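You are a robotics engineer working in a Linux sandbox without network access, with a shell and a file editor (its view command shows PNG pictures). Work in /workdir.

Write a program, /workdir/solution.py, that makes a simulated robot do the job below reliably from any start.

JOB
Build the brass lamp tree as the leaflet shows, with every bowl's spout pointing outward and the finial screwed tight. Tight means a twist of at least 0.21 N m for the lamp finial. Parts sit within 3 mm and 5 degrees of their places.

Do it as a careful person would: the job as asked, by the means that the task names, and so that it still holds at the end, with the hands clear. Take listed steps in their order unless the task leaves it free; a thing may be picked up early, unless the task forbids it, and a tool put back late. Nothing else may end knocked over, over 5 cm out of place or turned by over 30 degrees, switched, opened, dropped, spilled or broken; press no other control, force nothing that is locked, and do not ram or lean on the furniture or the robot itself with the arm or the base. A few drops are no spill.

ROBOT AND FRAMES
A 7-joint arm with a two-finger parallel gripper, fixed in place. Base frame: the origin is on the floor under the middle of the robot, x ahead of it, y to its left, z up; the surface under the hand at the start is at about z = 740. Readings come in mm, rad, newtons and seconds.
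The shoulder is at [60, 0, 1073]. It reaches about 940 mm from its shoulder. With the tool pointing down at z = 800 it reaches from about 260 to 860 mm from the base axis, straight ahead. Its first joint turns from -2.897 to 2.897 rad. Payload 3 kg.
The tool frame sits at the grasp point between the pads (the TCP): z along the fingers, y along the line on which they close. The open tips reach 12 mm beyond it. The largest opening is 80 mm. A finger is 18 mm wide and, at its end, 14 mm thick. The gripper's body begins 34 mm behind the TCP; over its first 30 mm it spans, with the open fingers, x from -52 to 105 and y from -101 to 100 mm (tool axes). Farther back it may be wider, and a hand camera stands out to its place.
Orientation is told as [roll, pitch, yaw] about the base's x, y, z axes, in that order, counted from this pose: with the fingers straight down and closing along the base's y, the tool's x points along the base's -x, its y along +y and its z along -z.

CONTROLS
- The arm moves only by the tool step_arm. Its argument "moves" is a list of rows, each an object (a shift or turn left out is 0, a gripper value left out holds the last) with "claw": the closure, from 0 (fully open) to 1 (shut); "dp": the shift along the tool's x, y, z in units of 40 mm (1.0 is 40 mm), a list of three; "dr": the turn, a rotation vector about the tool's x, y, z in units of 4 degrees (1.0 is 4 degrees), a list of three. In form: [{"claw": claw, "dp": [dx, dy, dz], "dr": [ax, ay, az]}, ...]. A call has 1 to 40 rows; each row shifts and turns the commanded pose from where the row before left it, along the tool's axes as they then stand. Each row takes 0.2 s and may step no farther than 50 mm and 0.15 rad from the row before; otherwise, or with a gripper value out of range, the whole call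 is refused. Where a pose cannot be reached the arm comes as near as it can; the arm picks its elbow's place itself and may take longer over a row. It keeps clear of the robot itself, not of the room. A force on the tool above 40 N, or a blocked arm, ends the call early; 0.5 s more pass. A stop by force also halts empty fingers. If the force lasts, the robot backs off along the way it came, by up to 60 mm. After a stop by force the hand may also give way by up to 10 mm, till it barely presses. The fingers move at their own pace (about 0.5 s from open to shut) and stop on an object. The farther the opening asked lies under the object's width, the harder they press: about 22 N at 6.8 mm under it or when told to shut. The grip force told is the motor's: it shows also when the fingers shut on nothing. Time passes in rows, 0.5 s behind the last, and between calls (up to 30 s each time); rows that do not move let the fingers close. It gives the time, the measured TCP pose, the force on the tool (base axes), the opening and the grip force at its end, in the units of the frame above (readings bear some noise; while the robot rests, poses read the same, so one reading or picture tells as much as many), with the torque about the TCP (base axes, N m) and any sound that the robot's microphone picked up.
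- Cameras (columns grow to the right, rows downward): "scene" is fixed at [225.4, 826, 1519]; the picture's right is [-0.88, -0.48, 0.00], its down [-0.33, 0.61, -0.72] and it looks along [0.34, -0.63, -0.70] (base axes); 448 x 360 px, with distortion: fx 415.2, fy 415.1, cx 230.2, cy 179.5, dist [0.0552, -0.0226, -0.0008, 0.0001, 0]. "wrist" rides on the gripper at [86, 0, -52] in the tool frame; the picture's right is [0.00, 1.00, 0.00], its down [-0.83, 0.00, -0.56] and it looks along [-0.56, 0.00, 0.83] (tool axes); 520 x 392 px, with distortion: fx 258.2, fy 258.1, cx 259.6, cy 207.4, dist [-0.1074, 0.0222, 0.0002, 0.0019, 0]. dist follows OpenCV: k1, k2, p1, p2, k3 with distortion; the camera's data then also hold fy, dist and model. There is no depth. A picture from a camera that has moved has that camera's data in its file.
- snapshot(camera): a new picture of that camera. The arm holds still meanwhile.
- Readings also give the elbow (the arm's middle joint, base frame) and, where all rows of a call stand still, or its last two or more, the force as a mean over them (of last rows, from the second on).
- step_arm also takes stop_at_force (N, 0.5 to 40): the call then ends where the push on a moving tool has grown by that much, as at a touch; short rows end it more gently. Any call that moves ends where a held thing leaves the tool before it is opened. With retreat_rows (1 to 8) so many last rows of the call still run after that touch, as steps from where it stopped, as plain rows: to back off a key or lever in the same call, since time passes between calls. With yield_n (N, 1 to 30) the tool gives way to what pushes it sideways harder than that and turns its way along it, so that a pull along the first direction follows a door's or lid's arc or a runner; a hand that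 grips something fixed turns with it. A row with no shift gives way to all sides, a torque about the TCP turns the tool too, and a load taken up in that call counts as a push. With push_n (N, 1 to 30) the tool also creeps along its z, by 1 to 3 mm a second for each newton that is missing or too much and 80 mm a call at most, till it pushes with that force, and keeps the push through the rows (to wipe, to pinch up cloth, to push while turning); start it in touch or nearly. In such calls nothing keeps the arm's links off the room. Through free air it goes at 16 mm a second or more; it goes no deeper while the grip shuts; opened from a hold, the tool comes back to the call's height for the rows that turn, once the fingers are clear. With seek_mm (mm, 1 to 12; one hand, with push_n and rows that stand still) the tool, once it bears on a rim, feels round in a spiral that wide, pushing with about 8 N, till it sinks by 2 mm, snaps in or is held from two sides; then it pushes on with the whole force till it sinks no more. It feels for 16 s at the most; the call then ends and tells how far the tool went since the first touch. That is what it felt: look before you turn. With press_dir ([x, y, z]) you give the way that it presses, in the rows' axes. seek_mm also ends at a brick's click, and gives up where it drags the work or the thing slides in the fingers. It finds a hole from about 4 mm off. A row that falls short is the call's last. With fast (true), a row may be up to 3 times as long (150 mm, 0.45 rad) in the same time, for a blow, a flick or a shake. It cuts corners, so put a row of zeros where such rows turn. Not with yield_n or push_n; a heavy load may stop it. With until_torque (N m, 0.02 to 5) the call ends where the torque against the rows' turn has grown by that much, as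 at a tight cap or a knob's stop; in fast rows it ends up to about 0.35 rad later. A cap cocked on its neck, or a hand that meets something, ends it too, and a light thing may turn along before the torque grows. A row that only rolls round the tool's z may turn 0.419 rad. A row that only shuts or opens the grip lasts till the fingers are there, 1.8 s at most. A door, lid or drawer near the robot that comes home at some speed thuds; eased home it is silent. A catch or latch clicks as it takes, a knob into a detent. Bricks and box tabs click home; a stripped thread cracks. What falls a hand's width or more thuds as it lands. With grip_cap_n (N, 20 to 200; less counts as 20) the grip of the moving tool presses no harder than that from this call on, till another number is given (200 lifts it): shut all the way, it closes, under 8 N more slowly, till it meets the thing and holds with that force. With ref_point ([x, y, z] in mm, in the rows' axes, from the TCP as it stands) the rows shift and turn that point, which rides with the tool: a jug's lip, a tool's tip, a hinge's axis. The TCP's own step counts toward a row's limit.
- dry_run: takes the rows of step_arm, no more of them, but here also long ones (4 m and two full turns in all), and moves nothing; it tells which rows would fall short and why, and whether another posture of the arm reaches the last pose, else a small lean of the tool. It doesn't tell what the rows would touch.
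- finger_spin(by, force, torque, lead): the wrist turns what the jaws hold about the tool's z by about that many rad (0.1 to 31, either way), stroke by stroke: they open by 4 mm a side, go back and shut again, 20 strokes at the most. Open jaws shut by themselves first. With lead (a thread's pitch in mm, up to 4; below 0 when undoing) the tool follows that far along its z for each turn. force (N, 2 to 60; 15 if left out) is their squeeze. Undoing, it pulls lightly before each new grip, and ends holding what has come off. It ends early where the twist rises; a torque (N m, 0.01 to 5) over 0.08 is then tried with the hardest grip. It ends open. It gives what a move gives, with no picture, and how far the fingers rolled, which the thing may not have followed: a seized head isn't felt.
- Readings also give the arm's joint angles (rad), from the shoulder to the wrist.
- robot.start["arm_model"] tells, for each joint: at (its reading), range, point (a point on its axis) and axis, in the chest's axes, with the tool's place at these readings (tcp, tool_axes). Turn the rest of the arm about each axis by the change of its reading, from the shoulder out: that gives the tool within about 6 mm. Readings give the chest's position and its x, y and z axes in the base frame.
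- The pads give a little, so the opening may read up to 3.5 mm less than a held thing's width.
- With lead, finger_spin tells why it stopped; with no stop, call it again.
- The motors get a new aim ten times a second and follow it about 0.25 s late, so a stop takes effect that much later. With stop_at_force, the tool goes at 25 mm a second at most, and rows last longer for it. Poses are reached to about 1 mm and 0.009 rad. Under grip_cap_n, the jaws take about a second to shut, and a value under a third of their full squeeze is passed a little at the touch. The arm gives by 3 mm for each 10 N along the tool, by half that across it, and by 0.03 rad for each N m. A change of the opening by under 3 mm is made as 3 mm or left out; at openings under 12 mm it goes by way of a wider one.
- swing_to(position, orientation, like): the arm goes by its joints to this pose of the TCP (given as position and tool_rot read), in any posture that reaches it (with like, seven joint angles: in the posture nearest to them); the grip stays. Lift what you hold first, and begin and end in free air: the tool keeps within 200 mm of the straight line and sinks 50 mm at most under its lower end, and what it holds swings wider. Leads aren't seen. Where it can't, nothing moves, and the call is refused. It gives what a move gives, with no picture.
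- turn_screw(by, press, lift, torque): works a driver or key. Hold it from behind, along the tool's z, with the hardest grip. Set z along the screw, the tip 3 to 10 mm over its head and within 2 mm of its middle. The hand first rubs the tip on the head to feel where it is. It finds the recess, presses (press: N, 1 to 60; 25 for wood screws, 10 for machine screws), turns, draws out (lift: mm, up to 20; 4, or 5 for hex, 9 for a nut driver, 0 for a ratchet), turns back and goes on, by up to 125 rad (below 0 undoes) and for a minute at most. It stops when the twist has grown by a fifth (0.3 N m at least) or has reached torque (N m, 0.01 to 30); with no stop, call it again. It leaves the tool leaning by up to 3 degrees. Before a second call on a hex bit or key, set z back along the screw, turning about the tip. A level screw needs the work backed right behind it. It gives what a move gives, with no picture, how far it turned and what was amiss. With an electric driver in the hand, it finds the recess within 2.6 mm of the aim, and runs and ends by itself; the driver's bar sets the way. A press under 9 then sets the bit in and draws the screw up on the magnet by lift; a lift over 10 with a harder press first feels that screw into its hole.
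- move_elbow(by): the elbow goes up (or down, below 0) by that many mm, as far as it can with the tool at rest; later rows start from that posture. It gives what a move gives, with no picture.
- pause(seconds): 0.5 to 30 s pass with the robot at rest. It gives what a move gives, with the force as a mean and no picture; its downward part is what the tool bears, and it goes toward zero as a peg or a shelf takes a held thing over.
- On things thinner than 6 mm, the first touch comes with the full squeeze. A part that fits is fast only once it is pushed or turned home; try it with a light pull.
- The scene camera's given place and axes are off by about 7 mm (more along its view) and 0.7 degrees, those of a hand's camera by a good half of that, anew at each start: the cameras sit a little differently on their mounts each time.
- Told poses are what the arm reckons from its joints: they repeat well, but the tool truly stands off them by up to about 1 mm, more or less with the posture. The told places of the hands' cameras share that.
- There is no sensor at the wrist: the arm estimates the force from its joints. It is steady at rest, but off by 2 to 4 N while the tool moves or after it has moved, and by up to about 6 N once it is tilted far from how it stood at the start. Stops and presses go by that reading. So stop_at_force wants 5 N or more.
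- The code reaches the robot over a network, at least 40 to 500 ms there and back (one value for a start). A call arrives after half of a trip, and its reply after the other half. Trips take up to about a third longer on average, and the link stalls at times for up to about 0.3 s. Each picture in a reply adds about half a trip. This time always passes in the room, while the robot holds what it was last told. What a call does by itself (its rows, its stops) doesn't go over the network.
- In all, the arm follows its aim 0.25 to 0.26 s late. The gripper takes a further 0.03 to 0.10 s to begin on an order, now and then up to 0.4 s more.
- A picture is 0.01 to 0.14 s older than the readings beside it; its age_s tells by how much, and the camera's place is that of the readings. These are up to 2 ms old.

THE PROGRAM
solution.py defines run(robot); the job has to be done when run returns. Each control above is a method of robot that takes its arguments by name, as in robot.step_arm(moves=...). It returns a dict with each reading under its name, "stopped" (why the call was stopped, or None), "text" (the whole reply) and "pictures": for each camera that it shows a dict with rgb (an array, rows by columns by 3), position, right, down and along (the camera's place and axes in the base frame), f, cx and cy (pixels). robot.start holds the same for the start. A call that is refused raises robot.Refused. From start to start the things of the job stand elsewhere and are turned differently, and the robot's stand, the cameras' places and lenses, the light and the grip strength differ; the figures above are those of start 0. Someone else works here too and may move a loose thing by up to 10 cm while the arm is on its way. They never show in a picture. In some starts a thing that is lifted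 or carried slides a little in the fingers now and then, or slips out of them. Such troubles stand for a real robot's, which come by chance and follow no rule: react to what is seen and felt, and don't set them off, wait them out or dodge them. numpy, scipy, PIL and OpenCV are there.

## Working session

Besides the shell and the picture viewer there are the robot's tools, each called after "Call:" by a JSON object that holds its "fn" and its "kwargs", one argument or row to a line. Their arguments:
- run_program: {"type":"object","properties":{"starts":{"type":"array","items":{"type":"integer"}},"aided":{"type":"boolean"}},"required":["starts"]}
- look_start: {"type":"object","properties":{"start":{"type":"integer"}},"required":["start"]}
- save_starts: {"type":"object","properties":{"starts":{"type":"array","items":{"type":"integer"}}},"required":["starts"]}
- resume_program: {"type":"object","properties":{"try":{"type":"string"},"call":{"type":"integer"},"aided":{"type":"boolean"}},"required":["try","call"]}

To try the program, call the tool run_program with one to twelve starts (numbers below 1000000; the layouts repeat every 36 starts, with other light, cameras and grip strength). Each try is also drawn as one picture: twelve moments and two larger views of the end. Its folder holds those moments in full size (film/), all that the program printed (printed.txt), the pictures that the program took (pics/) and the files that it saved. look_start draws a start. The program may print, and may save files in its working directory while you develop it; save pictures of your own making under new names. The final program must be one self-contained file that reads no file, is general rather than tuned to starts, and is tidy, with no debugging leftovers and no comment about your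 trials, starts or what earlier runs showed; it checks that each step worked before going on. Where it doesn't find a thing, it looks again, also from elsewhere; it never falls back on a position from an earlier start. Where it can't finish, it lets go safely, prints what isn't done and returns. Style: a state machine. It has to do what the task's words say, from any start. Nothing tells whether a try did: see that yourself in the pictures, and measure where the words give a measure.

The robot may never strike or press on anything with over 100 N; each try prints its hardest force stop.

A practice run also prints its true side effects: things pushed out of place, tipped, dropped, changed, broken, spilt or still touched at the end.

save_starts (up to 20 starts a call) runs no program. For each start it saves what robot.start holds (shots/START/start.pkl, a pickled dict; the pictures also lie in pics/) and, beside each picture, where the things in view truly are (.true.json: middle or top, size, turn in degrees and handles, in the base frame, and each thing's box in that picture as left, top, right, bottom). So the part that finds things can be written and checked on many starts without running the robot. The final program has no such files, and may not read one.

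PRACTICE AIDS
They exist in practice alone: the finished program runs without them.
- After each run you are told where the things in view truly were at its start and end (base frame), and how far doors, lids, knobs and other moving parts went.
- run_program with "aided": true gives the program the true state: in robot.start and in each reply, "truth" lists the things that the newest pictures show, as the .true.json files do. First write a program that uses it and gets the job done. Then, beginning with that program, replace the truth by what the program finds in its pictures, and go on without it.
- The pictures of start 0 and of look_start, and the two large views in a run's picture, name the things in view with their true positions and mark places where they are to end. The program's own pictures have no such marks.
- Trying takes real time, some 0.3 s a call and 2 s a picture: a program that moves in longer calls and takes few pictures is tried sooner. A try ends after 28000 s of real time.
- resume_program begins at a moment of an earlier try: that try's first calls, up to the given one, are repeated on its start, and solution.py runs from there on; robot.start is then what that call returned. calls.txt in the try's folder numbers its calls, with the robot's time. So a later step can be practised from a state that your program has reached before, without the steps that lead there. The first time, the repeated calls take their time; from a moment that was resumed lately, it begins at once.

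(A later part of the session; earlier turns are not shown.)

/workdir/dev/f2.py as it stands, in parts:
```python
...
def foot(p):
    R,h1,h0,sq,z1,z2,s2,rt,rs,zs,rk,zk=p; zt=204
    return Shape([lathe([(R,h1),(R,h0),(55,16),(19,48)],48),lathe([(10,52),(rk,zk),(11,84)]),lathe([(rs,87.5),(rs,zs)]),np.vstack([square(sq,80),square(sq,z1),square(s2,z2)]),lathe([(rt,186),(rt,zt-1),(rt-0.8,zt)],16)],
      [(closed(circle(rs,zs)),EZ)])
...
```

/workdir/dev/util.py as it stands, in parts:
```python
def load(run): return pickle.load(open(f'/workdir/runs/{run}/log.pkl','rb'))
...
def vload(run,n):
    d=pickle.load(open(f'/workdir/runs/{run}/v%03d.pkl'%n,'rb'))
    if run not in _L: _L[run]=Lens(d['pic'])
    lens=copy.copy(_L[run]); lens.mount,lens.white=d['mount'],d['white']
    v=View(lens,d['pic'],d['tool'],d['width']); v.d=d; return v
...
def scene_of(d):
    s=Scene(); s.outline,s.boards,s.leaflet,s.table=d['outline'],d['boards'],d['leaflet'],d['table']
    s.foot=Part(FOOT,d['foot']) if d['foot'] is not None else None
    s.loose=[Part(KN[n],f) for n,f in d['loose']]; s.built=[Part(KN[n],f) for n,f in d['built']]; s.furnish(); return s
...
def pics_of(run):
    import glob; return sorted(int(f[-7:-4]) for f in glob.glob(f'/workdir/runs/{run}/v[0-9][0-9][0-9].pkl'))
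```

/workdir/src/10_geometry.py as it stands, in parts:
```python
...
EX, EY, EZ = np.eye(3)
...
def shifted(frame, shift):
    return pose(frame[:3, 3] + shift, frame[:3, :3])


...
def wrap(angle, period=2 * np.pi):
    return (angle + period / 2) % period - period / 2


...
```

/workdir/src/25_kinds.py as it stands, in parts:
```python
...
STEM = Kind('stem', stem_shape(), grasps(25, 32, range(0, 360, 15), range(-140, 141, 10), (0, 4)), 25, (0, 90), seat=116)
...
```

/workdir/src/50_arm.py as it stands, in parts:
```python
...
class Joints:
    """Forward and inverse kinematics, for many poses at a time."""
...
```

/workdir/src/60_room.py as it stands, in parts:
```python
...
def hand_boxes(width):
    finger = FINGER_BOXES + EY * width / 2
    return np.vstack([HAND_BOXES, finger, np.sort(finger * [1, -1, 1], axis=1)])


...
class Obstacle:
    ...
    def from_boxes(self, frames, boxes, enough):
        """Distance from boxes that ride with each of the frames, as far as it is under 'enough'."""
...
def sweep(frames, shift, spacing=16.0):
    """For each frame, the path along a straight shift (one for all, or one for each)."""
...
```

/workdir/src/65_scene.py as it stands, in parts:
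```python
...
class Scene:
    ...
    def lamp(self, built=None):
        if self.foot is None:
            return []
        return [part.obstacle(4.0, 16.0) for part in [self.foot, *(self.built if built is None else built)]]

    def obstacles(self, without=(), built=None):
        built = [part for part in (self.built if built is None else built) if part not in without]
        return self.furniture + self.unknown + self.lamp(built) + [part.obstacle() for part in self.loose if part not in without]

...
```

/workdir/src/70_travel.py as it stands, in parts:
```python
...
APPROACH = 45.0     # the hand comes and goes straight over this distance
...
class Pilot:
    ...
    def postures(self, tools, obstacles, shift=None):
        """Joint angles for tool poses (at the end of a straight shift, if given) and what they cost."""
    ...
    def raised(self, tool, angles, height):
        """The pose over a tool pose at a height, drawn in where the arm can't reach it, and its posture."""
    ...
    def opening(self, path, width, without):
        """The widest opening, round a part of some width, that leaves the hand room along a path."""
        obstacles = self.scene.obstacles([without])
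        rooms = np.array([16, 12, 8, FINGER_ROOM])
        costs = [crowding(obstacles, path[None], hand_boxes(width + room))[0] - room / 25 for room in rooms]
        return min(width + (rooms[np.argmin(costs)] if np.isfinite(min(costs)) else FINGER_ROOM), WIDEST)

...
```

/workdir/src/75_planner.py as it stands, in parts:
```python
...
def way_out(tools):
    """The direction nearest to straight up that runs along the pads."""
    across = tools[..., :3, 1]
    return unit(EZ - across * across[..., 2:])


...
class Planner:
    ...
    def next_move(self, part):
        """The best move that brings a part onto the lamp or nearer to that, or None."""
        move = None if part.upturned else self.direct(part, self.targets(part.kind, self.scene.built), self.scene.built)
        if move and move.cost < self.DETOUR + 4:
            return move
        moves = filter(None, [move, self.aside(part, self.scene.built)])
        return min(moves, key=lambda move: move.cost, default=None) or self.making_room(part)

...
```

```bash
cd /workdir; cat src/80_builder.py | tail -n +271
```

```text
        points = mouth + np.vstack([circle(4, 0, 6), circle(4, -12 * on_rod, 6)])
        over, view = self.tool_at(place.entry + 25), self.finger_views[0].at_width(self.arm.width)
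        free = view.free([(pilot.held.kind.shape, view.tool @ pilot.grip)])
        shifts = [level(side * DEG) * reach for reach in (15, 30, 45, 60, 75) for side in range(0, 360, 30)]
        for tool in [over] + [shifted(over, shift) for shift in shifts]:
            aslant = not on_rod or unit(apply(tool, CAMERA_IN_TOOL[:3, 3]) - mouth)[2] < np.cos(20 * DEG)
            shown = view.read(free, view.project(apply(view.tool @ inverse(tool), points))[0]).all()
            if aslant and shown and pilot.goes_straight(tool):
                return tool
        return over

    def lower(self):
        """Lowers the part by feel. One that catches seeks its way in; failing that, it is lifted and aimed again."""
        arm, place, kind = self.arm, self.place, self.pilot.held.kind
        down = max(3, place.entry - 27)     # from here on, nothing is left to catch on
        if not arm.home_in(self.tool_at(place.entry + 5)):
            raise Trouble('the arm was stopped on its way')
        self.sink()
        if place.base and self.short_by() > max(down, place.entry - 5):
            arm.seek(4)
            self.sink()
        for twist in (4, -8) if isinstance(kind, Cross) and place.base else ():
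            if down < self.short_by() < place.entry - 5:
                self.pilot.go(turned(shifted(arm.aim, 6 * EZ), twist * DEG * EZ, place.frame[:3, 3]), step=6)
                self.sink()
        if self.pilot.dropped():
            raise Trouble('the %s has slipped out' % kind.name)
        if place.base and self.short_by() > down:
            self.pilot.go(shifted(arm.aim, EZ * (place.entry + 20 - self.short_by())), step=10)
            if self.count('putting in the ' + kind.name, 9) % 3 == 0:
                raise Trouble('the %s does not go in' % kind.name)
            return self.aim
        if place.base and isinstance(kind, Bowl):
            self.straighten(place.base)
        return self.release

    def sink(self):
        """Goes down until the part is in its place, or until a touch keeps it from getting any farther."""
        before = np.inf
        while self.short_by() < before - 3:
            before = self.short_by()
            if self.arm.line(shifted(self.arm.aim, EZ * (self.slide - before)), step=2.5 if before < 25 else 4, stop_at_force=9):
                break

    def short_by(self):
        return (self.arm.tool @ self.pilot.grip - self.place.frame)[2, 3]

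    def straighten(self, cross):
        """With a held bowl in one of its rings, draws a cross to the middle of its play on the rod."""
        vector, pivot = -self.scene.turn_of(cross) * EZ, cross.frame[:3, 3]
        if abs(vector[2]) * cross.kind.span > 0.6 and not self.scene.clamped:
            self.arm.home_in(turned(self.arm.tool, vector, pivot))
            self.place = self.place._replace(frame=turned(self.place.frame, vector, pivot))
            self.scene.turn_cross(cross, turned(cross.frame, vector, pivot))

    def adjust(self):
        """Puts right a part that is held where it sits on the lamp: down in its seat, with its spout outward."""
        arm, pilot, scene, part = self.arm, self.pilot, self.scene, self.pilot.held
        self.feel(arm.look(), 0.7)
        part.frame = arm.tool @ pilot.grip
        self.place = scene.seat_of(part)
        if scene.is_seated(part):
            pilot.go(turned(arm.aim, -scene.turn_of(part) * EZ, part.frame[:3, 3]), step=8, about=pilot.grip[:3, 3])
        else:
            arm.line(self.tool_at(0), step=3, about=pilot.grip[:3, 3], stop_at_force=14)
        scene.forget(part)
        if isinstance(part.kind, Bowl):
            self.straighten(self.place.base)
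        return self.release

    def release(self):
        arm, pilot, part = self.arm, self.pilot, self.pilot.held
        out = way_out(arm.aim) * APPROACH
        arm.grip(pilot.opening(sweep([arm.aim], out)[0], arm.width + 2, part))
        pilot.held, part.frame = None, self.place.frame
        (self.scene.built if self.place.base else self.scene.loose).append(part)
        if self.place.base:
            part.frame = self.scene.in_seat(part)
        pilot.go(shifted(arm.aim, out), step=10)
        return self.check_lamp if self.place.base else self.check_table

    def check_table(self):
        """Looks whether the part has come to rest on the table as it should."""
        part, view = self.move.part, self.arm.look()
        self.roomy.discard(part)
        seen = settle(self.scene, part.kind, part.frame, [view], (2, 2, 0.3, 2, 2, 4), without=[part])
        at_rest = np.abs(part.kind.tilts - tilt(seen.frame)).min() < 0.1
        if seen.support < 0.5 or np.linalg.norm(seen.middle - part.middle) > 4 or not at_rest:
            return self.lose(part, view)
        part.frame = seen.frame
        return self.choose

    def check_lamp(self):
        """Looks whether the part sits in its seat. When the last bowl of a cross does, the whole lamp is due for a look."""
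        part = self.move.part
        if isinstance(part.kind, Bowl) and self.scene.next_kind() is not part.kind:
            self.inspected = False
        return self.look_over(part, [self.arm.look()]) or self.choose

    def look_over(self, part, views):
        """The state that puts right what is amiss with a part of the lamp, or None. A doubt is settled by closer views."""
        scene, is_bowl = self.scene, isinstance(part.kind, Bowl)
        lenience = 1 + self.tried('putting a part right') / 6
        for closer in False, True:
            if closer:
                distances, slopes = ((150, 190), (68, 60, 78, 50)) if is_bowl else ((190, 230), (40, 50, 32, 60))
                views = self.pilot.views_of(2, part.middle, distances, slopes, [part])
            shown = find_on_lamp(scene, part, views)
            if shown and scene.is_seated(part) and not (is_bowl and abs(scene.turn_of(part)) > SPOUT_ERROR * lenience):
                return None
        return self.put_right([part]) if shown else self.lose(part, views[0])

    def put_right(self, parts):
        """Chooses the easiest of some parts to be taken hold of and adjusted."""
        self.count('putting a part right', 10)
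        self.move = min(filter(None, map(self.planner.adjusting, parts)), key=lambda move: move.cost, default=None)
        if not self.move:
            raise Trouble('there is no way to put the %s right' % parts[0].kind.name)
        return self.pick

    # ---- finishing

    def inspect(self):
        """Looks over all the rings and bowls of the lamp, and at how its crosses stand."""
        scene = self.scene
        self.count('inspecting the lamp', 14)
        self.arm.grip(WIDEST)
        top = apply(scene.foot.frame, EZ * (max(part.frame[2, 3] for part in scene.built) - scene.table - 20))
        views = self.pilot.views_of(2, top, (230, 260), (78, 70, 85), scene.built + [scene.foot])
        find_lamp(scene, views)
        for cross, kind in [(cross, kind) for cross in scene.built for kind in (BRASS, COPPER) if cross.kind is kind.cross]:
            frame, support = find_cross(scene, cross, views)
            if support > SEEN:
                scene.turn_cross(cross, frame)
            if len(scene.all_of(kind)) < kind.count:
                unlisted = [Part(kind, seat.frame) for seat in scene.seats(kind, scene.built)]
                scene.built += [part for part in unlisted
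                                if is_there(scene, views, part) and find_on_lamp(scene, part, views) and part.support > 0.45]
            bowls = [part for part in scene.built if part.kind is kind]
            for bowl in bowls:
                state = self.look_over(bowl, views)
                if state:
                    return state
            stray = abs(scene.turn_of(cross)) * cross.kind.span
            if len(bowls) == kind.count and not scene.clamped and stray > RING_ERROR * (1 + self.tried('putting a part right') / 6):
                return self.put_right(bowls)
        self.inspected = True
        return self.choose

    def check_finial(self):
        """Looks from two sides how far down the finial is. It is tight once it is home and its twist has been felt."""
        scene, finial = self.scene, self.scene.all_of(FINIAL)[0]
        views = self.pilot.views_of(2, finial.middle, (150, 190), (35, 45, 55), [finial])
        find_lamp(scene, views)
        if not find_on_lamp(scene, finial, views):
            return self.lose(finial, views[0])
        if not self.twist_felt or finial.frame[2, 3] > scene.table + FINIAL_HOME + 1.5:
            return self.screw
        self.tight, self.inspected = True, False
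        return self.choose

    def screw(self):
        """Takes the finial from above, with the palm just clear of its tip, spins it down and twists it tight."""
        arm, pilot, scene, finial = self.arm, self.pilot, self.scene, self.scene.all_of(FINIAL)[0]
        self.count('screwing down the finial', 6)
        turns = min(round((finial.frame[2, 3] - scene.table - FINIAL_HOME) / THREAD_PITCH), FINIAL_TURNS)
        tools = np.array([hand(apply(finial.frame, 20 * EZ), side * DEG) for side in range(0, 360, 10)])
        angles, cost = pilot.postures(tools, scene.obstacles([finial]), 55 * EZ)
        best = np.argmin(cost + np.abs(angles[:, 6] - arm.joints.middle_roll))
        arm.grip(44)
        pilot.reach(shifted(tools[best], 55 * EZ), angles[best])
        view = arm.look()
        find_lamp(scene, [view])
        frame, support = fit(FINIAL.shape, finial.frame, [view], (2, 2, 0.2, 0.1, 0.1, 0.1), others=scene.drawn([finial]))
        tool = pose(apply(frame if support > SEEN else finial.frame, 20 * EZ), tools[best][:3, :3])
        arm.home_in(shifted(tool, 25 * EZ))
        if not arm.line(shifted(arm.aim, -25 * EZ), step=5, stop_at_force=12) and gap(arm.tool, tool)[0] > 4:
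            raise Trouble('the fingers do not get round the finial')
        scene.clamped, self.twist_felt, left = True, False, 2 * np.pi * turns
        for _ in range(5):
            if left > SHORT_SPIN / 2:
                left -= arm.spin(min(left, 13), TUG)[0]
        if any(arm.spin(SHORT_SPIN, TIGHT)[1] for _ in range(5)):
            arm.spin(SHORT_SPIN, TUG)
            arm.spin(SHORT_SPIN, TUG)
            self.twist_felt = True
        arm.grip(44)
        pilot.go(shifted(arm.aim, 55 * EZ), step=10)
        return self.check_finial

    def finish(self):
        self.pilot.reach_pose(hand(self.over_table(350, 0) + 320 * EZ, self.ahead + np.pi))
        print('The lamp tree is built and its finial is tight.')

    # ---- troubles

    def recover(self):
        """Sets down what is held, gets the hand into free air, and takes stock."""
        self.let_go()
        return self.survey if self.finger_views else self.calibrate

    def let_go(self):
        """Leaves a held part on the lamp if it sits there, else on a free spot of the table, and lifts the hand."""
        arm, pilot, scene = self.arm, self.pilot, self.scene
        if pilot.held and not pilot.dropped():
            if pilot.held not in scene.built:
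                pilot.rise()
                pilot.set_down(self.taken)
            arm.grip(arm.width + 12)
        pilot.held = None
        pilot.rise()

    def give_up(self, reason):
        with contextlib.suppress(Trouble, self.arm.robot.Refused):
            self.let_go()
        missing = [(kind.count - sum(part.kind is kind for part in self.scene.built), kind.name) for kind in KINDS]
        print('Not finished: gave up %s.' % reason)
        print('Not mounted:', ', '.join('%d x %s' % item for item in missing if item[0]) or 'nothing')
        if not self.tight:
            print('The finial is not screwed tight.')


def run(robot):
    Builder(robot).run()
```

```bash
cd /workdir/dev; cat dbg.py; cat k14.py; cat lib.py; ls ../runs/029_start99 | grep -v "^v" | tr '\n' ' '; W=200 ./lg 029 99 0 800 | grep -v "^ *lamp\|^ *whole" | grep "choose\|!!" | head -40
```

```text
# ---- logging harness
import pickle,time,traceback
np.set_printoptions(suppress=True,linewidth=200,precision=1)
def say(*a): print(*a,file=open('log.txt','a'))
def ps(T): return '[%.1f %.1f %.1f y%.1f t%.1f@%.0f]'%(*T[:3,3],heading(T[:3,0])/DEG,tilt(T)/DEG,heading(T[:3,2])/DEG)
def dps(A,B): return 'd%s r%s'%((A[:3,3]-B[:3,3]).round(1),(turn_vector(A[:3,:3]@B[:3,:3].T)/DEG).round(1))
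def ts(T): return 'L%d/%d'%(np.arccos(min(1,-T[2,2]))/DEG*np.sign(T[2,0]+1e-6),abs(np.arcsin(T[2,1]))/DEG)
class G: pics=0; calls=0; clock=0; B=None; state=''; hist=[]
class Spy:
    def __init__(s,r): s.r=r; s.start=r.start; s.Refused=r.Refused
    def __getattr__(s,n):
        f=getattr(s.r,n)
        def call(**k):
            G.calls+=1
            try: r=f(**k)
            except s.Refused as e: say('     refused',n,str(e)[:90]); raise
            if n=='snapshot':
                B=G.B; G.pics+=1
                d=dict(pic=r['pictures']['wrist'],tool=B.arm.tool,width=B.arm.width,mount=B.arm.lens.mount,white=B.arm.lens.white,state=G.state,truth=r.get('truth'),held=B.pilot.held and (B.pilot.held.kind.name,B.pilot.grip),scene=dump(B))
                pickle.dump(d,open('v%03d.pkl'%G.pics,'wb')); G.truth=r.get('truth')
            else:
                G.clock=r['clock']; G.last=r
                if r['stopped']: say('     STOP',n,'c%d'%G.calls,r['stopped'].replace('the force on the tool changed by as much as was asked','touch').split(';')[0][:90],r['wrist_force'])
                for key in r:
                    if key not in s.start and key not in('truth','pictures','fingers rolled','strokes') and 'mean' not in key and 'joints allow' not in key and not key.startswith('stopped'): say('     ',key,':',str(r[key])[:200])
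                if n=='finger_spin': say('     SPIN',k,r['stopped'],r.get('fingers rolled'),r.get('strokes'),r['position'],r['clock'])
            return r
        return call
def dump(B):
    sc=B.scene; return dict(outline=sc.outline,foot=sc.foot and sc.foot.frame,boards=sc.boards,leaflet=sc.leaflet,table=sc.table,loose=[(p.kind.name,p.frame) for p in sc.loose],built=[(p.kind.name,p.frame) for p in sc.built],start={k:v for k,v in B.arm.robot.start.items() if k not in('pictures','truth')})
def _state(name):
    f=getattr(Builder,name)
    def g(s):
        G.state=name; t0=time.process_time(); n0=G.pics; c0=G.calls; L0=list(s.scene.loose)
        if name=='choose': pickle.dump(dict(dump(s),mount=s.arm.lens.mount,white=s.arm.lens.white,ahead=s.ahead,tight=s.tight,inspected=s.inspected,claw=s.arm.claw),open('state_%d.pkl'%G.calls,'wb'))
        try: nxt=f(s)
        except BaseException as e:
            say('%4d c%d %s !! %r'%(G.clock,c0,name,e))
            if not isinstance(e,(Trouble,GiveUp)): say(traceback.format_exc())
            raise
        x=''; m=s.move
        if name=='examine': x=' '.join('%s %s s%.2f'%(p.kind.name,ps(p.frame),p.support) for p in s.scene.loose if p not in L0) or '-'
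        if name=='sight_foot': x=ps(s.scene.foot.frame)
        if nxt and nxt.__name__=='pick': x+=' %s %s cost %.1f %s w%d own %.1f to %s'%(m.part.kind.name,ps(m.part.frame),m.cost,ts(m.part.frame@m.hold.tool),m.hold.width,m.hold.cost,'lamp' if m.places[0].base else 'table')
        if name=='pick': x+=' w %.1f F%.0f'%(s.arm.width,G.last['gripper_force'])
        if name=='carry': x=' %s %s slide %d cost %.1f'%(ps(s.place.frame),ts(s.tool_at(0)),s.slide,s.place.cost)
        if name=='aim': x=' %s'%ps(s.place.frame)
        if name=='lower' and s.pilot.held: x=' short %.1f F %s'%(s.short_by(),G.last['wrist_force'])
        say('%4d c%d %s v%s cpu%.0f'%(G.clock,c0,name,'%d-%d'%(n0+1,G.pics) if G.pics>n0 else '',time.process_time()-t0),x); G.hist.append(name)
        if DEV_STOP and DEV_STOP(s,name): return None
        return nxt
    g.__name__=name; setattr(Builder,name,g)
for _n in 'calibrate survey sight_foot examine choose pick carry aim lower adjust release check_table check_lamp inspect check_finial screw finish recover'.split(): _state(_n)
_fif=find_in_fingers
def find_in_fingers(kind,grip,view,sag):
    f,s=_fif(kind,grip,view,sag); m=pose(kind.shape.middle); say('       feel v%d'%G.pics,dps(f@m,view.tool@grip@m),'s%.2f'%s); return f,s
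_settle=settle
def settle(scene,kind,guess,views,*a,**k):
    p=_settle(scene,kind,guess,views,*a,**k)
    if G.state!='examine': say('       settle v%d'%G.pics,kind.name,dps(p.frame,guess),'s%.2f'%p.support)
    return p
def _base(f):
    def g(scene,part,views,held=()):
        r=f(scene,part,views,held)
        if G.state=='aim' or r[1]<0.4: say('       base v%d'%G.pics,part.kind.name,dps(r[0],part.frame),'s%.2f'%r[1])
        return r
    return g
find_rod,find_cross=_base(find_rod),_base(find_cross)
_fol=find_on_lamp
def find_on_lamp(scene,part,views):
    G.sup=0; r=_fol(scene,part,views); st=scene.seat_of(part)
    say('       lamp v%d'%G.pics,part.kind.name,r,(part.frame-st.frame)[:3,3].round(1),'t%.1f y%.1f'%(tilt(part.frame)/DEG,scene.turn_of(part)/DEG),'x%.1f'%(scene.turn_of(st.base)/DEG) if st.base is not scene.foot else '','s%.2f'%fit(part.kind.shape,part.frame,views,(.05,)*6,(1.5,),scene.drawn([part]))[1]); return r
_fl=find_lamp
def find_lamp(scene,views,spots=()):
    f=scene.foot.frame; r=_fl(scene,views,spots); say('       whole v%d'%G.pics,dps(scene.foot.frame,f),'s%.2f'%r); return r
_rt=rod_turn
def rod_turn(v,f):
    r=_rt(v,f); say('       rod %.1f'%(r/DEG)); return r
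import os
RESUME=None
DEV_STOP=lambda s,name: G.clock>3300
def run(robot):
    t0=time.time(); G.B=restore(robot) if RESUME else Builder(Spy(robot)); G.B.run(); say('END clock',G.clock,'real',round(time.time()-t0),'pics',G.pics,'calls',G.calls)
    c=collections.Counter(G.hist); print('clock %d'%G.clock,{k:c[k] for k in('survey','examine','pick','adjust','recover')})
def prep(robot):
    s=dict(robot.pause(seconds=0.5)); s['pictures']=robot.snapshot(camera='wrist')['pictures']
    try: s['arm_model']=pickle.load(open('/workdir/runs/015_start4/v001.pkl','rb'))['scene']['start']['arm_model']
    except Exception as e: print('no file',e); s['arm_model']=MODEL
    robot.start=s
MODEL={'at': [0.49655, -0.35168, 0.03229, 2.42863, 0.01257, 1.06448, 0.52028], 'range': [[-2.86234, 2.86234], [-1.72788, 1.72788], [-2.86234, 2.86234], [0.10472, 3.03687], [-2.86234, 2.86234], [-0.57596, 3.12414], [-3.64774, 2.07694]], 'point': [[60.0, 0.0, 0.0], [60.0, 0.0, 0.0], [-35.7, -51.9, 296.7], [31.1, -12.6, 325.1], [356.6, 175.3, 211.0], [356.6, 175.3, 211.0], [432.9, 219.0, 104.0]], 'axis': [[0.0, 0.0, 1.0], [-0.4764, 0.8792, 0.0], [-0.3029, -0.1641, 0.9388], [-0.5028, 0.8643, -0.0111], [0.7587, 0.4351, -0.4848], [-0.4976, 0.8674, -0.0001], [0.0002, -0.0001, -1.0]], 'slides': [False, False, False, False, False, False, False], 'tcp': [432.9, 219.0, 4.0], 'tool_axes': [[-1.0, -0.0005, -0.0002], [-0.0005, 1.0, -0.0001], [0.0002, -0.0001, -1.0]]}
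def restore(robot):
    d=pickle.load(open('/workdir/runs/%s/state_%d.pkl'%RESUME,'rb')); prep(robot); G.calls=RESUME[1]+2
    robot.start['pictures']['scene']=dict(position=np.array([0,0,1500.]),along=np.array([.5,0,-.7]))
    B=G.B=Builder(Spy(robot)); s=B.scene; KN={k.name:k for k in KINDS}
    B.ahead,B.tight,B.inspected,B.arm.claw,B.arm.lens.mount,B.arm.lens.white=d['ahead'],d['tight'],d['inspected'],d['claw'],d['mount'],d['white']
    s.outline,s.boards,s.leaflet,s.table=d['outline'],d['boards'],d['leaflet'],d['table']; s.foot=Part(FOOT,d['foot'],1)
    s.loose=[Part(KN[n],f) for n,f in d['loose']]; s.built=[Part(KN[n],f) for n,f in d['built']]; s.furnish()
    B.finger_views=[B.arm.look()]; B.calibrate=B.choose; return B
from lib import *
run='026_start10'; vs=[vload(run,n) for n in (173,174,175)]; d=vs[0].d['scene']; sc=scene_of(d)
t=time.time(); p,sure=identify(sc,vs[:2],np.array([355,372,758.]),[COPPER]); print(ps(p.frame),p.support,sure,time.time()-t)
class A: pass
a=A(); a.joints=Joints(d['start']); a.width=80; pil=Pilot(a,sc); pl=Planner(pil); sc.loose.append(p)
t=time.time(); m=pl.next_move(p); print(m and (m.cost,m.hold.width,m.hold.cost,bool(m.places[0].base),ps(p.frame@m.hold.tool)),time.time()-t)
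for roll in range(0,360,45):
  for side in (0,90,180,270):
    p.frame=COPPER.resting(np.array([355,372,sc.table]),side*DEG,88*DEG,roll*DEG); m=pl.next_move(p); print(roll,side,m and ('%.1f'%m.cost,bool(m.places[0].base)),end=';')
# the failed carries
for run,n in (('026_start2',114),('026_start9',240),('026_start1',102),('026_start10',69)):
    v=vload(run,n); d=v.d['scene']; sc=scene_of(d); k=KN[v.d['held'][0]]; grip=v.d['held'][1]; T,s=find_in_fingers(k,grip,v,0.7); grip=inverse(v.tool)@T
    a.joints=Joints(d['start']); pil=Pilot(a,sc); pl=Planner(pil); pil.held=part=Part(k,T); hold=Grasp(inverse(grip),v.width+1,0)
    sp=sc.free_spots(part,a.joints.shoulder); print('\n',run,k.name,'table',pl.placing(part,pl.table_places(part,sp[0],T),[hold],sc.built)[0].min(),end=' ')
    if sc.next_kind() is k: print('lamp',pl.placing(part,pl.targets(k,sc.built),[hold],sc.built)[0].min())
import glob,pickle,json,sys,time,os
for _f in sorted(glob.glob('/workdir/src/*.py')): exec(compile(open(_f).read(),_f,'exec'))
np.set_printoptions(suppress=True,linewidth=200)
exec(open('/workdir/dev/util.py').read())
calls.txt film film.png log.txt pics printed.txt solution.py state_139.pkl state_172.pkl state_202.pkl state_209.pkl state_236.pkl state_264.pkl state_285.pkl state_312.pkl state_318.pkl state_358.pkl state_365.pkl state_405.pkl state_412.pkl state_452.pkl state_459.pkl state_499.pkl state_506.pkl state_545.pkl state_552.pkl state_592.pkl state_599.pkl state_638.pkl state_645.pkl state_685.pkl state_692.pkl  287 c139 choose v cpu2 finial [777.1 51.4 760.2 y60.9 t108.4@-119] cost 6.8 L28/0 w29 own 0.6 to table
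 348 c172 choose v cpu7 wide cross [704.1 395.7 756.2 y45.1 t0.0@-116] cost 2.6 L50/0 w28 own 0.0 to lamp
 416 c202 choose v cpu0 
 428 c209 choose v cpu2 brass bowl [392.4 450.0 739.8 y-74.7 t0.0@-47] cost 0.1 L0/0 w42 own 0.0 to lamp
 477 c236 choose v cpu2 brass bowl [457.6 297.0 739.9 y97.6 t0.0@-75] cost 0.2 L0/0 w42 own 0.0 to lamp
 528 c264 choose v cpu2 brass bowl [378.8 268.2 740.6 y-16.1 t0.0@-61] cost 0.2 L-10/0 w42 own 0.0 to lamp
 567 c285 choose v cpu1 brass bowl [564.7 451.8 746.2 y166.4 t0.0@101] cost 0.7 L0/0 w42 own 0.4 to lamp
 614 c312 choose v cpu0 
 623 c318 choose v cpu0 stem [675.3 24.1 756.0 y92.6 t90.1@-87] cost 2.3 L30/0 w32 own 0.3 to lamp
 627 c318 pick !! Unreachable('there is no free way for the arm')
 687 c358 choose v cpu0 
 699 c365 choose v cpu0 stem [675.3 24.1 756.0 y92.6 t90.1@-87] cost 2.3 L30/0 w32 own 0.3 to lamp
 703 c365 pick !! Unreachable('there is no free way for the arm')
 764 c405 choose v cpu0 
 777 c412 choose v cpu0 stem [675.3 24.1 756.0 y92.6 t90.1@-87] cost 2.4 L30/0 w32 own 0.3 to lamp
 781 c412 pick !! Unreachable('there is no free way for the arm')
```

```bash
cd /workdir/dev; cat util.py; cat > m1.py <<'EOF'
from lib import *
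d=pickle.load(open('/workdir/runs/029_start99/state_318.pkl','rb')); sc=scene_of(d)
v=vload('029_start99',len(glob.glob('/workdir/runs/029_start99/v*.pkl')))
class A: pass
a=A(); a.joints=Joints(d['start']); a.width=44; pil=Pilot(a,sc); pl=Planner(pil)
stem=[p for p in sc.loose if p.kind is STEM][0]
m=pl.next_move(stem); tool=stem.frame@m.hold.tool; out=way_out(tool)
print(m.cost,tool.round(2),out,'foot',sc.foot.frame[:3,3])
for p in sc.built: print(p.kind.name,p.frame[:3,3].round())
goal=shifted(tool,out*APPROACH)
a.width=pil.opening(sweep([tool],out*APPROACH)[0],m.hold.width,stem); print(a.width)
ang,c=pil.postures([goal],sc.obstacles()); print(ang,c)
for h in np.arange(865,1300,50): print(h,pil.raised(goal,ang[0],h) is not None)
for z in range(0,200,10):
    T=shifted(goal,z*EZ); print(z,[round(float(o.from_boxes(T[None],hand_boxes(a.width),40)[0]),1) for o in sc.lamp()])
EOF
python m1.py
```

```text
def load(run): return pickle.load(open(f'/workdir/runs/{run}/log.pkl','rb'))
def tool_of(e): return pose(e['position'],Rotation.from_euler('xyz',e['tool_rot']).as_matrix()@np.diag([-1.,1,-1]))
def view_of(lens,e):
    v=View(lens,e['pictures']['wrist'],tool_of(e),e['grip_width']); v.e=e; return v
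def draw(v,items,S=3,margin=12,crop=True,others=()):
    im=cv2.resize((255*(v.rgb[:,:,::-1]/255)**0.8).astype(np.uint8),None,fx=S,fy=S,interpolation=cv2.INTER_CUBIC); U=[np.zeros((0,2))]
    for sh,T in items:
        u=v.project(apply(T,v.outline(sh,T,v.depths(others) if others else None)[0]))[0]; U.append(u)
        for p in u: cv2.circle(im,tuple(np.round(((p+0.5)*S-0.5)*8).astype(int)),7,(0,255,0),-1,cv2.LINE_AA,3)
    U=np.vstack(U)
    if crop and len(U):
        lo=np.maximum((U.min(0)-margin)*S,0).astype(int); hi=((U.max(0)+margin)*S).astype(int); im=im[lo[1]:hi[1],lo[0]:hi[0]]
    return im
def sheet(ims,cols,size,name='/workdir/v/a.png'):
    o=[]
    for i in ims:
        k=min(size[0]/i.shape[1],size[1]/i.shape[0]); i=cv2.resize(i,None,fx=k,fy=k,interpolation=cv2.INTER_AREA if k<1 else cv2.INTER_CUBIC)[:size[1],:size[0]]
        o.append(cv2.copyMakeBorder(i,0,size[1]-i.shape[0],0,size[0]-i.shape[1],0))
    while len(o)%cols: o.append(np.zeros_like(o[0]))
    cv2.imwrite(name,np.vstack([np.hstack(o[i:i+cols]) for i in range(0,len(o),cols)]))
def ps(T):
    z=T[:3,2]; return '[%.1f %.1f %.1f yaw %.1f tilt %.1f@%.0f]'%(*T[:3,3],heading(T[:3,0])/DEG,tilt(T)/DEG,heading(z)/DEG)
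def dps(A,B):
    return 'd%s r%s'%((A[:3,3]-B[:3,3]).round(1),(turn_vector(A[:3,:3]@B[:3,:3].T)/DEG).round(1))
_L={}
def vload(run,n):
    d=pickle.load(open(f'/workdir/runs/{run}/v%03d.pkl'%n,'rb'))
    if run not in _L: _L[run]=Lens(d['pic'])
    lens=copy.copy(_L[run]); lens.mount,lens.white=d['mount'],d['white']
    v=View(lens,d['pic'],d['tool'],d['width']); v.d=d; return v
KN={k.name:k for k in KINDS}
TN={'wide cross':'wide lamp cross','narrow cross':'narrow lamp cross','stem':'lamp stem','finial':'lamp finial','brass bowl':'brass lamp bowl','copper bowl':'copper lamp bowl'}
def scene_of(d):
    s=Scene(); s.outline,s.boards,s.leaflet,s.table=d['outline'],d['boards'],d['leaflet'],d['table']
    s.foot=Part(FOOT,d['foot']) if d['foot'] is not None else None
    s.loose=[Part(KN[n],f) for n,f in d['loose']]; s.built=[Part(KN[n],f) for n,f in d['built']]; s.furnish(); return s
def centre(kind,T):
    p=kind.shape.points; return apply(T,(p.min(0)+p.max(0))/2)
def true_of(truth,kind,T):
    c=centre(kind,T); ts=[t for t in truth or [] if t['name']==TN[kind.name]]
    if not ts: return None
    t=min(ts,key=lambda t:np.linalg.norm(np.array(t['centre'])-c))
    return t if np.linalg.norm(np.array(t['centre'])-c)<25 else None
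def terr(truth,kind,T):
    t=true_of(truth,kind,T)
    if t is None: return None
    per=90 if isinstance(kind,Cross) else 360
    return centre(kind,T)-t['centre'], wrap(heading(T[:3,0])/DEG-(t['yaw']-90),per) if kind.symmetry else 0, tilt(T)/DEG, t.get('tilt',0)
def pics_of(run):
    import glob; return sorted(int(f[-7:-4]) for f in glob.glob(f'/workdir/runs/{run}/v[0-9][0-9][0-9].pkl'))
2.336935295073497 [[ -0.04   1.    -0.02 676.55]
 [  0.86   0.05   0.5   -2.91]
 [  0.5   -0.    -0.86 759.38]
 [  0.     0.     0.     1.  ]] [0. 0. 1.] foot [629.58569657 108.68357299 739.96853421]
wide cross [630. 109. 830.]
brass bowl [613.  22. 832.]
brass bowl [543. 126. 832.]
brass bowl [716.  92. 832.]
brass bowl [646. 195. 832.]
48.0
[[-0.29724341  0.67302054  0.2036602   1.85461791  0.55668246  0.80421231  0.96811434]] [0.04135891]
865 False
915 False
965 False
1015 False
1065 False
1115 False
1165 False
1215 False
1265 False
0 [40.0, 18.1, 6.5, 40.0, 37.5, 40.0]
10 [40.0, 21.0, 1.5, 40.0, 40.0, 40.0]
20 [40.0, 20.0, 4.4, 40.0, 40.0, 40.0]
30 [40.0, 20.3, 9.0, 40.0, 40.0, 40.0]
40 [40.0, 19.5, 8.8, 40.0, 40.0, 40.0]
50 [40.0, 20.2, 8.6, 40.0, 40.0, 40.0]
60 [40.0, 25.3, 7.4, 40.0, 40.0, 40.0]
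70 [40.0, 32.5, 12.1, 40.0, 40.0, 40.0]
80 [40.0, 39.8, 19.4, 40.0, 40.0, 40.0]
90 [40.0, 40.0, 27.3, 40.0, 40.0, 40.0]
100 [40.0, 40.0, 35.5, 40.0, 40.0, 40.0]
110 [40.0, 40.0, 40.0, 40.0, 40.0, 40.0]
120 [40.0, 40.0, 40.0, 40.0, 40.0, 40.0]
130 [40.0, 40.0, 40.0, 40.0, 40.0, 40.0]
140 [40.0, 40.0, 40.0, 40.0, 40.0, 40.0]
150 [40.0, 40.0, 40.0, 40.0, 40.0, 40.0]
160 [40.0, 40.0, 40.0, 40.0, 40.0, 40.0]
170 [40.0, 40.0, 40.0, 40.0, 40.0, 40.0]
180 [40.0, 40.0, 40.0, 40.0, 40.0, 40.0]
190 [40.0, 40.0, 40.0, 40.0, 40.0, 40.0]
```

```bash
cd /workdir/runs; for s in 75 79 80 83 86 87 88 94 97 105 106; do echo "== $s"; grep "!!\|refused" 029_start$s/log.txt | cut -c1-150; grep SPIN 029_start$s/log.txt | sed -e "s/.*'by': \([0-9.]*\).*'torque': \([0-9.]*\), 'lead': 1.0} \(.*\)/\1 \2 \3/" | awk '{printf "%.1f/%s%s ", $1,$2, ($3=="None"?"-":"T")} END{print ""}'; done
```

```text
== 75
  47 c28 sight_foot !! Trouble('the foot is not where it was')
 451 c211 pick !! Trouble('the brass bowl has turned in the fingers')
13.0/0.4- 13.0/0.4- 11.7/0.4- 1.5/0.26T 1.5/0.4- 1.5/0.4- 
== 79
13.0/0.4- 13.0/0.4- 11.7/0.4- 1.5/0.26- 1.5/0.26- 1.5/0.26- 1.5/0.26- 1.5/0.26- 1.5/0.26- 1.5/0.26- 1.5/0.26- 1.5/0.26T 1.5/0.4- 1.5/0.4- 
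== 80
13.0/0.4- 13.0/0.4- 11.7/0.4- 1.5/0.26T 1.5/0.4- 1.5/0.4- 
== 83
  52 c28 sight_foot !! Trouble('the foot is not where it was')
 355 c154 pick !! Trouble('the arm was stopped on its way')
1087 c531 pick !! Trouble('the arm was stopped on its way')
1251 c616 pick !! Trouble('the arm was stopped on its way')
1374 c677 pick !! Trouble('the finial has turned in the fingers')
13.0/0.4- 13.0/0.4- 11.7/0.4- 1.5/0.26T 1.5/0.4- 1.5/0.4- 
== 86
13.0/0.4- 13.0/0.4- 11.7/0.4- 1.5/0.26T 1.5/0.4- 1.5/0.4- 
== 87
13.0/0.4- 13.0/0.4- 11.7/0.4- 1.5/0.26T 1.5/0.4- 1.5/0.4- 
== 88
 725 c383 pick !! Trouble('the arm was stopped on its way')
 873 c480 carry !! Trouble('there is no place for the copper bowl')
 994 c535 pick !! Trouble('the arm was stopped on its way')
13.0/0.4- 13.0/0.4- 11.7/0.4- 1.5/0.26T 1.5/0.4- 1.5/0.4- 
== 94
     refused swing_to it found no way there; nothing moved
13.0/0.4- 13.0/0.4- 11.7/0.4- 1.5/0.26T 1.5/0.4- 1.5/0.4- 
== 97
     refused swing_to it found no way there; nothing moved
     refused swing_to it found no way there; nothing moved
13.0/0.4- 13.0/0.4- 11.7/0.4- 1.5/0.26- 1.5/0.26- 1.5/0.26- 1.5/0.26- 1.5/0.26- 6.3/0.4- 1.5/0.26- 1.5/0.26- 1.5/0.26- 1.5/0.26- 1.5/0.26- 6.3/0.4- 1.5/0.26- 1.5/0.26- 1.5/0.26- 1.5/0.26- 1.5/0.26- 1.5/0.26- 1.5/0.26- 1.5/0.26- 1.5/0.26- 1.5/0.26- 6.3/0.4- 1.5/0.26T 1.5/0.4- 1.5/0.4- 
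== 105
 733 c364 pick !! Trouble('the arm was stopped on its way')
13.0/0.4- 13.0/0.4- 11.7/0.4- 1.5/0.26T 1.5/0.4- 1.5/0.4- 
== 106
13.0/0.4- 13.0/0.4- 11.7/0.4- 1.5/0.26T 1.5/0.4- 1.5/0.4- 
```

```bash
cd /workdir/dev; cat k9.py; cat ../runs/029_start97/printed.txt | head -20; grep SPIN ../runs/029_start97/log.txt | cut -c1-220 | head -8
```

```text
from lib import *
run=sys.argv[1]
for n in map(int,sys.argv[2:]):
    d=pickle.load(open(f'/workdir/runs/{run}/v%03d.pkl'%n,'rb'))
    print(n,[(t['name'].replace('lamp','').strip(),np.round(t['centre']).tolist(),t['yaw'],t.get('tilt',0)) for t in d['truth'] if 'bowl' not in t['name'] and 'lamp' in t['name']])
The lamp tree is built and its finial is tight.
clock 1990 {'survey': 1, 'examine': 13, 'pick': 20, 'adjust': 5, 'recover': 0}
     SPIN {'by': 13, 'force': 15, 'torque': 0.4, 'lead': 1.0} None 13.003 6 [604.7, -377.1, 953.9] 1116.0
     SPIN {'by': 13, 'force': 15, 'torque': 0.4, 'lead': 1.0} None 13.003 6 [605.0, -377.0, 952.4] 1165.8
     SPIN {'by': 11.693111843077517, 'force': 15, 'torque': 0.4, 'lead': 1.0} None 11.694 6 [604.8, -377.3, 951.2] 1214.6
     SPIN {'by': 1.5, 'force': 15, 'torque': 0.26, 'lead': 1.0} None 1.501 2 [604.8, -378.0, 951.3] 1223.8
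     SPIN {'by': 1.5, 'force': 15, 'torque': 0.26, 'lead': 1.0} None 1.501 3 [605.1, -377.5, 951.6] 1245.8
     SPIN {'by': 1.5, 'force': 15, 'torque': 0.26, 'lead': 1.0} None 1.501 2 [604.9, -376.9, 951.4] 1260.5
     SPIN {'by': 1.5, 'force': 15, 'torque': 0.26, 'lead': 1.0} None 1.501 2 [604.8, -377.2, 951.8] 1275.0
     SPIN {'by': 1.5, 'force': 15, 'torque': 0.26, 'lead': 1.0} None 1.501 2 [605.7, -377.7, 951.9] 1296.0
```

```bash
cd /workdir/dev; W=200 ./lg 029 97 1000 2000 | grep -v "^ *lamp.*bowl"; grep -h "pick.* F" ../runs/029_start97/log.txt | head -2
```

```text
 whole v111 d[-0. 0. 0.] r[ 0. 0. -0.] s0.63
1000 c542 inspect v110-111 cpu4 
1000 c549 choose v cpu0 finial [175.2 -450.6 761.3 y120.3 t112.4@-60] cost 2.0 L47/0 w29 own 0.6 to lamp
 settle v112 finial d[-0.2 -0.1 -0.5] r[-1.2 -0.7 -0.1] s0.50
 feel v113 d[-0.1 -0.1 0.3] r[-0.2 -0.3 0.1] s0.52
1024 c549 pick v112-113 cpu1 w 28.5 F31
1032 c562 carry v cpu1 [605.0 -377.2 935.5 y30.6 t0.0@0] L-63/0 slide 0 cost 0.0
 feel v114 d[-0. -0. 0.] r[ 1.7 -1.4 -0.1] s0.61
 base v114 narrow cross d[ 0.1 -0.1 0.5] r[-0.2 -0.1 -0.3] s0.45
 base v114 foot d[0. 0.1 0.1] r[-0. -0. -0.] s0.53
1034 c565 aim v114-114 cpu1 [605.0 -377.1 935.6 y30.6 t0.0@145]
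1043 c567 lower v cpu0 short 0.8 F [-1.1, 1.0, -1.0]
1046 c572 release v cpu0 
 lamp v115 finial True [-0.6 -0.4 0.4] t0.1 y-0.7 s0.69
1046 c574 check_lamp v115-115 cpu0 
1046 c575 choose v cpu0 
 whole v117 d[ 0. -0. 0.] r[ 0. 0. -0.] s0.67
 lamp v117 finial True [0.1 0.3 0.5] t0.1 y-0.0 s0.73
1053 c575 check_finial v116-117 cpu1 
 whole v118 d[0. 0. 0.] r[ 0. 0. -0.] s0.61
 SPIN {'by': 13, 'force': 15, 'torque': 0.4, 'lead': 1.0} None 13.003 6 [604.7, -377.1, 953.9] 1116.0
 SPIN {'by': 13, 'force': 15, 'torque': 0.4, 'lead': 1.0} None 13.003 6 [605.0, -377.0, 952.4] 1165.8
 SPIN {'by': 11.693111843077517, 'force': 15, 'torque': 0.4, 'lead': 1.0} None 11.694 6 [604.8, -377.3, 951.2] 1214.6
 SPIN {'by': 1.5, 'force': 15, 'torque': 0.26, 'lead': 1.0} None 1.501 2 [604.8, -378.0, 951.3] 1223.8
 SPIN {'by': 1.5, 'force': 15, 'torque': 0.26, 'lead': 1.0} None 1.501 3 [605.1, -377.5, 951.6] 1245.8
 SPIN {'by': 1.5, 'force': 15, 'torque': 0.26, 'lead': 1.0} None 1.501 2 [604.9, -376.9, 951.4] 1260.5
 SPIN {'by': 1.5, 'force': 15, 'torque': 0.26, 'lead': 1.0} None 1.501 2 [604.8, -377.2, 951.8] 1275.0
 SPIN {'by': 1.5, 'force': 15, 'torque': 0.26, 'lead': 1.0} None 1.501 2 [605.7, -377.7, 951.9] 1296.0
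1299 c580 screw v118-118 cpu1 
 whole v120 d[-0. -0. 0.] r[ 0. 0. -0.5] s0.60
 lamp v120 finial True [-0.2 0.3 -5. ] t0.3 y-0.4 s0.60
1307 c597 check_finial v119-120 cpu1 
 whole v121 d[0. 0. 0.] r[0. 0. 0.2] s0.67
 SPIN {'by': 6.283185307179586, 'force': 15, 'torque': 0.4, 'lead': 1.0} None 6.283 5 [604.2, -377.3, 951.3] 1362.7
 SPIN {'by': 1.5, 'force': 15, 'torque': 0.26, 'lead': 1.0} None 1.501 2 [605.0, -378.1, 950.8] 1372.3
 SPIN {'by': 1.5, 'force': 15, 'torque': 0.26, 'lead': 1.0} None 1.501 3 [605.3, -376.8, 951.5] 1395.3
 SPIN {'by': 1.5, 'force': 15, 'torque': 0.26, 'lead': 1.0} None 1.501 2 [604.8, -377.4, 951.4] 1410.6
 SPIN {'by': 1.5, 'force': 15, 'torque': 0.26, 'lead': 1.0} None 1.501 2 [604.4, -377.5, 951.8] 1425.5
 SPIN {'by': 1.5, 'force': 15, 'torque': 0.26, 'lead': 1.0} None 1.501 2 [604.7, -377.2, 951.8] 1450.7
1454 c604 screw v121-121 cpu1 
 whole v123 d[-0. 0. 0.] r[ 0. 0. -1.5] s0.67
 lamp v123 finial True [-0.5 0.6 -4.9] t0.4 y-0.2 s0.61
1462 c621 check_finial v122-123 cpu1 
 whole v124 d[0. 0. 0.] r[ 0. 0. -0.1] s0.66
 SPIN {'by': 6.283185307179586, 'force': 15, 'torque': 0.4, 'lead': 1.0} None 6.283 4 [605.4, -377.3, 950.9] 1505.8
 SPIN {'by': 1.5, 'force': 15, 'torque': 0.26, 'lead': 1.0} None 1.501 2 [604.6, -376.9, 950.6] 1514.2
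 SPIN {'by': 1.5, 'force': 15, 'torque': 0.26, 'lead': 1.0} None 1.501 2 [604.5, -377.4, 950.7] 1528.5
 SPIN {'by': 1.5, 'force': 15, 'torque': 0.26, 'lead': 1.0} None 1.501 2 [604.8, -376.9, 950.9] 1543.3
 SPIN {'by': 1.5, 'force': 15, 'torque': 0.26, 'lead': 1.0} None 1.501 2 [604.9, -377.1, 951.2] 1558.6
 SPIN {'by': 1.5, 'force': 15, 'torque': 0.26, 'lead': 1.0} None 1.501 2 [604.7, -377.6, 951.1] 1579.6
1583 c628 screw v124-124 cpu1 
 whole v126 d[-0. 0. 0.] r[ 0. 0. -1.9] s0.64
 lamp v126 finial True [-0.6 0.4 -5.6] t0.1 y-0.7 s0.61
1590 c643 check_finial v125-126 cpu1 
 whole v127 d[0. 0. 0.] r[ 0. 0. -0.1] s0.62
 SPIN {'by': 1.5, 'force': 15, 'torque': 0.26, 'lead': 1.0} None 1.501 2 [604.8, -377.8, 948.7] 1610.3
 SPIN {'by': 1.5, 'force': 15, 'torque': 0.26, 'lead': 1.0} None 1.501 2 [604.6, -377.3, 948.7] 1625.0
 SPIN {'by': 1.5, 'force': 15, 'torque': 0.26, 'lead': 1.0} None 1.501 2 [604.6, -376.7, 949.5] 1639.8
 SPIN {'by': 1.5, 'force': 15, 'torque': 0.26, 'lead': 1.0} None 1.501 2 [604.4, -376.8, 949.5] 1654.7
 SPIN {'by': 1.5, 'force': 15, 'torque': 0.26, 'lead': 1.0} None 1.501 2 [604.1, -377.0, 949.5] 1675.7
1679 c648 screw v127-127 cpu0 
 whole v129 d[0. 0. 0.] r[ 0. 0. -1.] s0.65
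 lamp v129 finial True [-0.9 0.4 -4.9] t0.4 y-0.4 s0.62
1686 c662 check_finial v128-129 cpu1 
 whole v130 d[-0. 0. 0.] r[ 0. 0. -0.2] s0.62
 SPIN {'by': 6.283185307179586, 'force': 15, 'torque': 0.4, 'lead': 1.0} None 6.283 4 [603.3, -377.1, 950.3] 1728.1
 STOP finger_spin c676 the twist at the wrist rose to the torque asked for [1.1, 1.1, -0.6]
 SPIN {'by': 1.5, 'force': 15, 'torque': 0.26, 'lead': 1.0} the twist at the wrist rose to the torque asked for 1.292 2 [603.3, -376.8, 950.4] 1745.1
 SPIN {'by': 1.5, 'force': 15, 'torque': 0.4, 'lead': 1.0} None 1.501 2 [603.8, -377.4, 950.6] 1753.5
 SPIN {'by': 1.5, 'force': 15, 'torque': 0.4, 'lead': 1.0} None 1.501 2 [604.6, -377.8, 951.2] 1768.2
1771 c667 screw v130-130 cpu0 
 whole v132 d[0. 0. 0.] r[ 0. 0. -1.4] s0.61
 lamp v132 finial True [-1.1 0.3 -5. ] t0.3 y-0.1 s0.60
1780 c680 check_finial v131-132 cpu1 
1780 c687 choose v cpu0 
 whole v134 d[-0. -0. 0.] r[ 0. 0. -0.2] s0.62
1802 c687 inspect v133-136 cpu6 copper bowl [626.9 -321.4 907.5 y71.8 t0.0@0] cost 0.3 L0/0 w36 own 0.0 to lamp
 settle v137 copper bowl d[-0.2 -0.1 0.3] r[0. 0. 0.8] s0.57
1821 c700 pick v137-137 cpu0 w 33.0 F31
 feel v138 d[ 0.1 -0.2 0.8] r[ 1. 0.3 -0.8] s0.54
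1823 c711 adjust v138-138 cpu1 
1827 c713 release v cpu0 
1827 c715 check_lamp v139-139 cpu0 
1827 c716 choose v cpu0 
 whole v141 d[0. 0. 0.] r[ 0. 0. -0.] s0.65
1848 c716 inspect v140-143 cpu5 copper bowl [582.8 -432.9 907.5 y-107.6 t0.0@0] cost 0.4 L0/0 w36 own 0.0 to lamp
 settle v144 copper bowl d[-0.1 -0.3 0.1] r[ 0. -0. -0.4] s0.64
1866 c728 pick v144-144 cpu1 w 33.0 F30
 feel v145 d[0.1 0. 0.6] r[ 0.5 0.4 -0.8] s0.58
1868 c737 adjust v145-145 cpu1 
1872 c739 release v cpu0 
1872 c741 check_lamp v146-146 cpu0 
1872 c742 choose v cpu0 
 whole v148 d[ 0. -0. 0.] r[ 0. 0. -0.] s0.64
1895 c742 inspect v147-150 cpu6 copper bowl [660.8 -399.3 907.5 y-17.9 t0.0@0] cost 0.4 L0/0 w36 own 0.0 to lamp
 settle v151 copper bowl d[-0.9 0.2 -0.1] r[-0. 0. -0.3] s0.65
1918 c754 pick v151-151 cpu1 w 32.8 F32
 feel v152 d[0.1 0.1 0.5] r[ 0.1 0.4 -0.6] s0.58
1921 c766 adjust v152-152 cpu1 
1925 c768 release v cpu0 
1925 c770 check_lamp v153-153 cpu0 
1925 c771 choose v cpu0 
 whole v155 d[0. 0. 0.] r[ 0. 0. -0.] s0.66
1946 c771 inspect v154-157 cpu6 copper bowl [549.2 -355.1 907.5 y164.5 t0.0@0] cost 0.4 L0/0 w36 own 0.1 to lamp
 settle v158 copper bowl d[-0.6 0.3 0. ] r[0. 0. 0.7] s0.67
1967 c783 pick v158-158 cpu1 w 33.5 F31
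 feel v159 d[ 0.1 -0.3 0.8] r[ 0. -0. 0.5] s0.54
1970 c795 adjust v159-159 cpu1 
1974 c797 release v cpu0 
1974 c799 check_lamp v160-160 cpu0 
1974 c800 choose v cpu0 
 whole v162 d[0. 0. 0.] r[0. 0. 0.1] s0.70
1984 c800 inspect v161-162 cpu4 
1984 c806 choose v cpu0 
1990 c806 finish v cpu0 
END clock 1990.8 real 3726 pics 162 calls 807
 295 c133 pick v43-44 cpu1  w 28.2 F30
 334 c157 pick v47-48 cpu1  w 33.0 F31
```

```bash
cd /workdir/runs; for s in 83 88 105; do echo == $s; grep -B3 "arm was stopped" 029_start$s/log.txt | grep STOP | cut -c1-200; done; for s in 75 79 80 83 86 87 88 94 97 99 105 106; do echo -n "$s: "; grep -h "pick.* F" 029_start$s/log.txt | sed 's/.* F//' | sort -n | tail -1; done
```

```text
== 83
     STOP step_arm c164 stopped in row 5: the held thing left the tool [1.0, 0.7, -1.5]
     STOP step_arm c543 stopped in row 6: the held thing left the tool [-0.5, 1.3, -2.0]
     STOP step_arm c627 stopped in row 4: the held thing left the tool [2.5, 1.4, -2.7]
== 88
     STOP step_arm c396 stopped in row 4: the held thing left the tool [0.7, 0.0, -1.4]
     STOP step_arm c547 stopped in row 7: the held thing left the tool [2.2, 0.2, -1.1]
== 105
     STOP step_arm c377 stopped in row 7: the held thing left the tool [0.8, -1.5, -0.3]
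75: 26
79: 37
80: 21
83: 30
86: 41
87: 25
88: 24
94: 42
97: 32
99: 40
105: 26
106: 35
```

```bash
cd /workdir/dev; cat > m2.py <<'EOF'
from lib import *
for run in sys.argv[1:]:
    out=[]; first=None
    for n in pics_of(run):
        d=pickle.load(open(f'/workdir/runs/{run}/v%03d.pkl'%n,'rb'))
        if d['state'] not in('screw','check_finial'): continue
        t={t['name']:t for t in d['truth']}
        f,ft=t.get('lamp finial'),[v for k,v in t.items() if 'foot' in k]
        if not f or not ft: continue
        rel=ft[0]['yaw']-f['yaw']
        if first is None: first=rel
        s='%.0f@z%.0f(foot %.0f)'%(wrap(rel-first,360),f['centre'][2],ft[0]['yaw'])
        if not out or out[-1]!=s: out.append(s)
    print(run,*out)
EOF
python m2.py 029_start{75,79,80,83,86,87,88,94,97,105,106}
```

```text
029_start75 0@z962(foot 22) 23@z956(foot 21)
029_start79 0@z962(foot -51) 19@z956(foot -52) 21@z956(foot -53)
029_start80 0@z962(foot -108) 21@z956(foot -108)
029_start83 0@z962(foot 81) 19@z956(foot 81)
029_start86 0@z962(foot 27) 22@z956(foot 27)
029_start87 0@z962(foot 74) 21@z956(foot 73)
029_start88 0@z962(foot 151) 22@z956(foot 151)
029_start94 0@z962(foot -108) 57@z956(foot -108)
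029_start97 0@z962(foot 31) 18@z956(foot 31) 22@z956(foot 29) 25@z956(foot 27) 26@z956(foot 26) 27@z956(foot 24)
029_start105 0@z962(foot -83) 20@z956(foot -83)
029_start106 0@z962(foot 72) 19@z956(foot 72)
```

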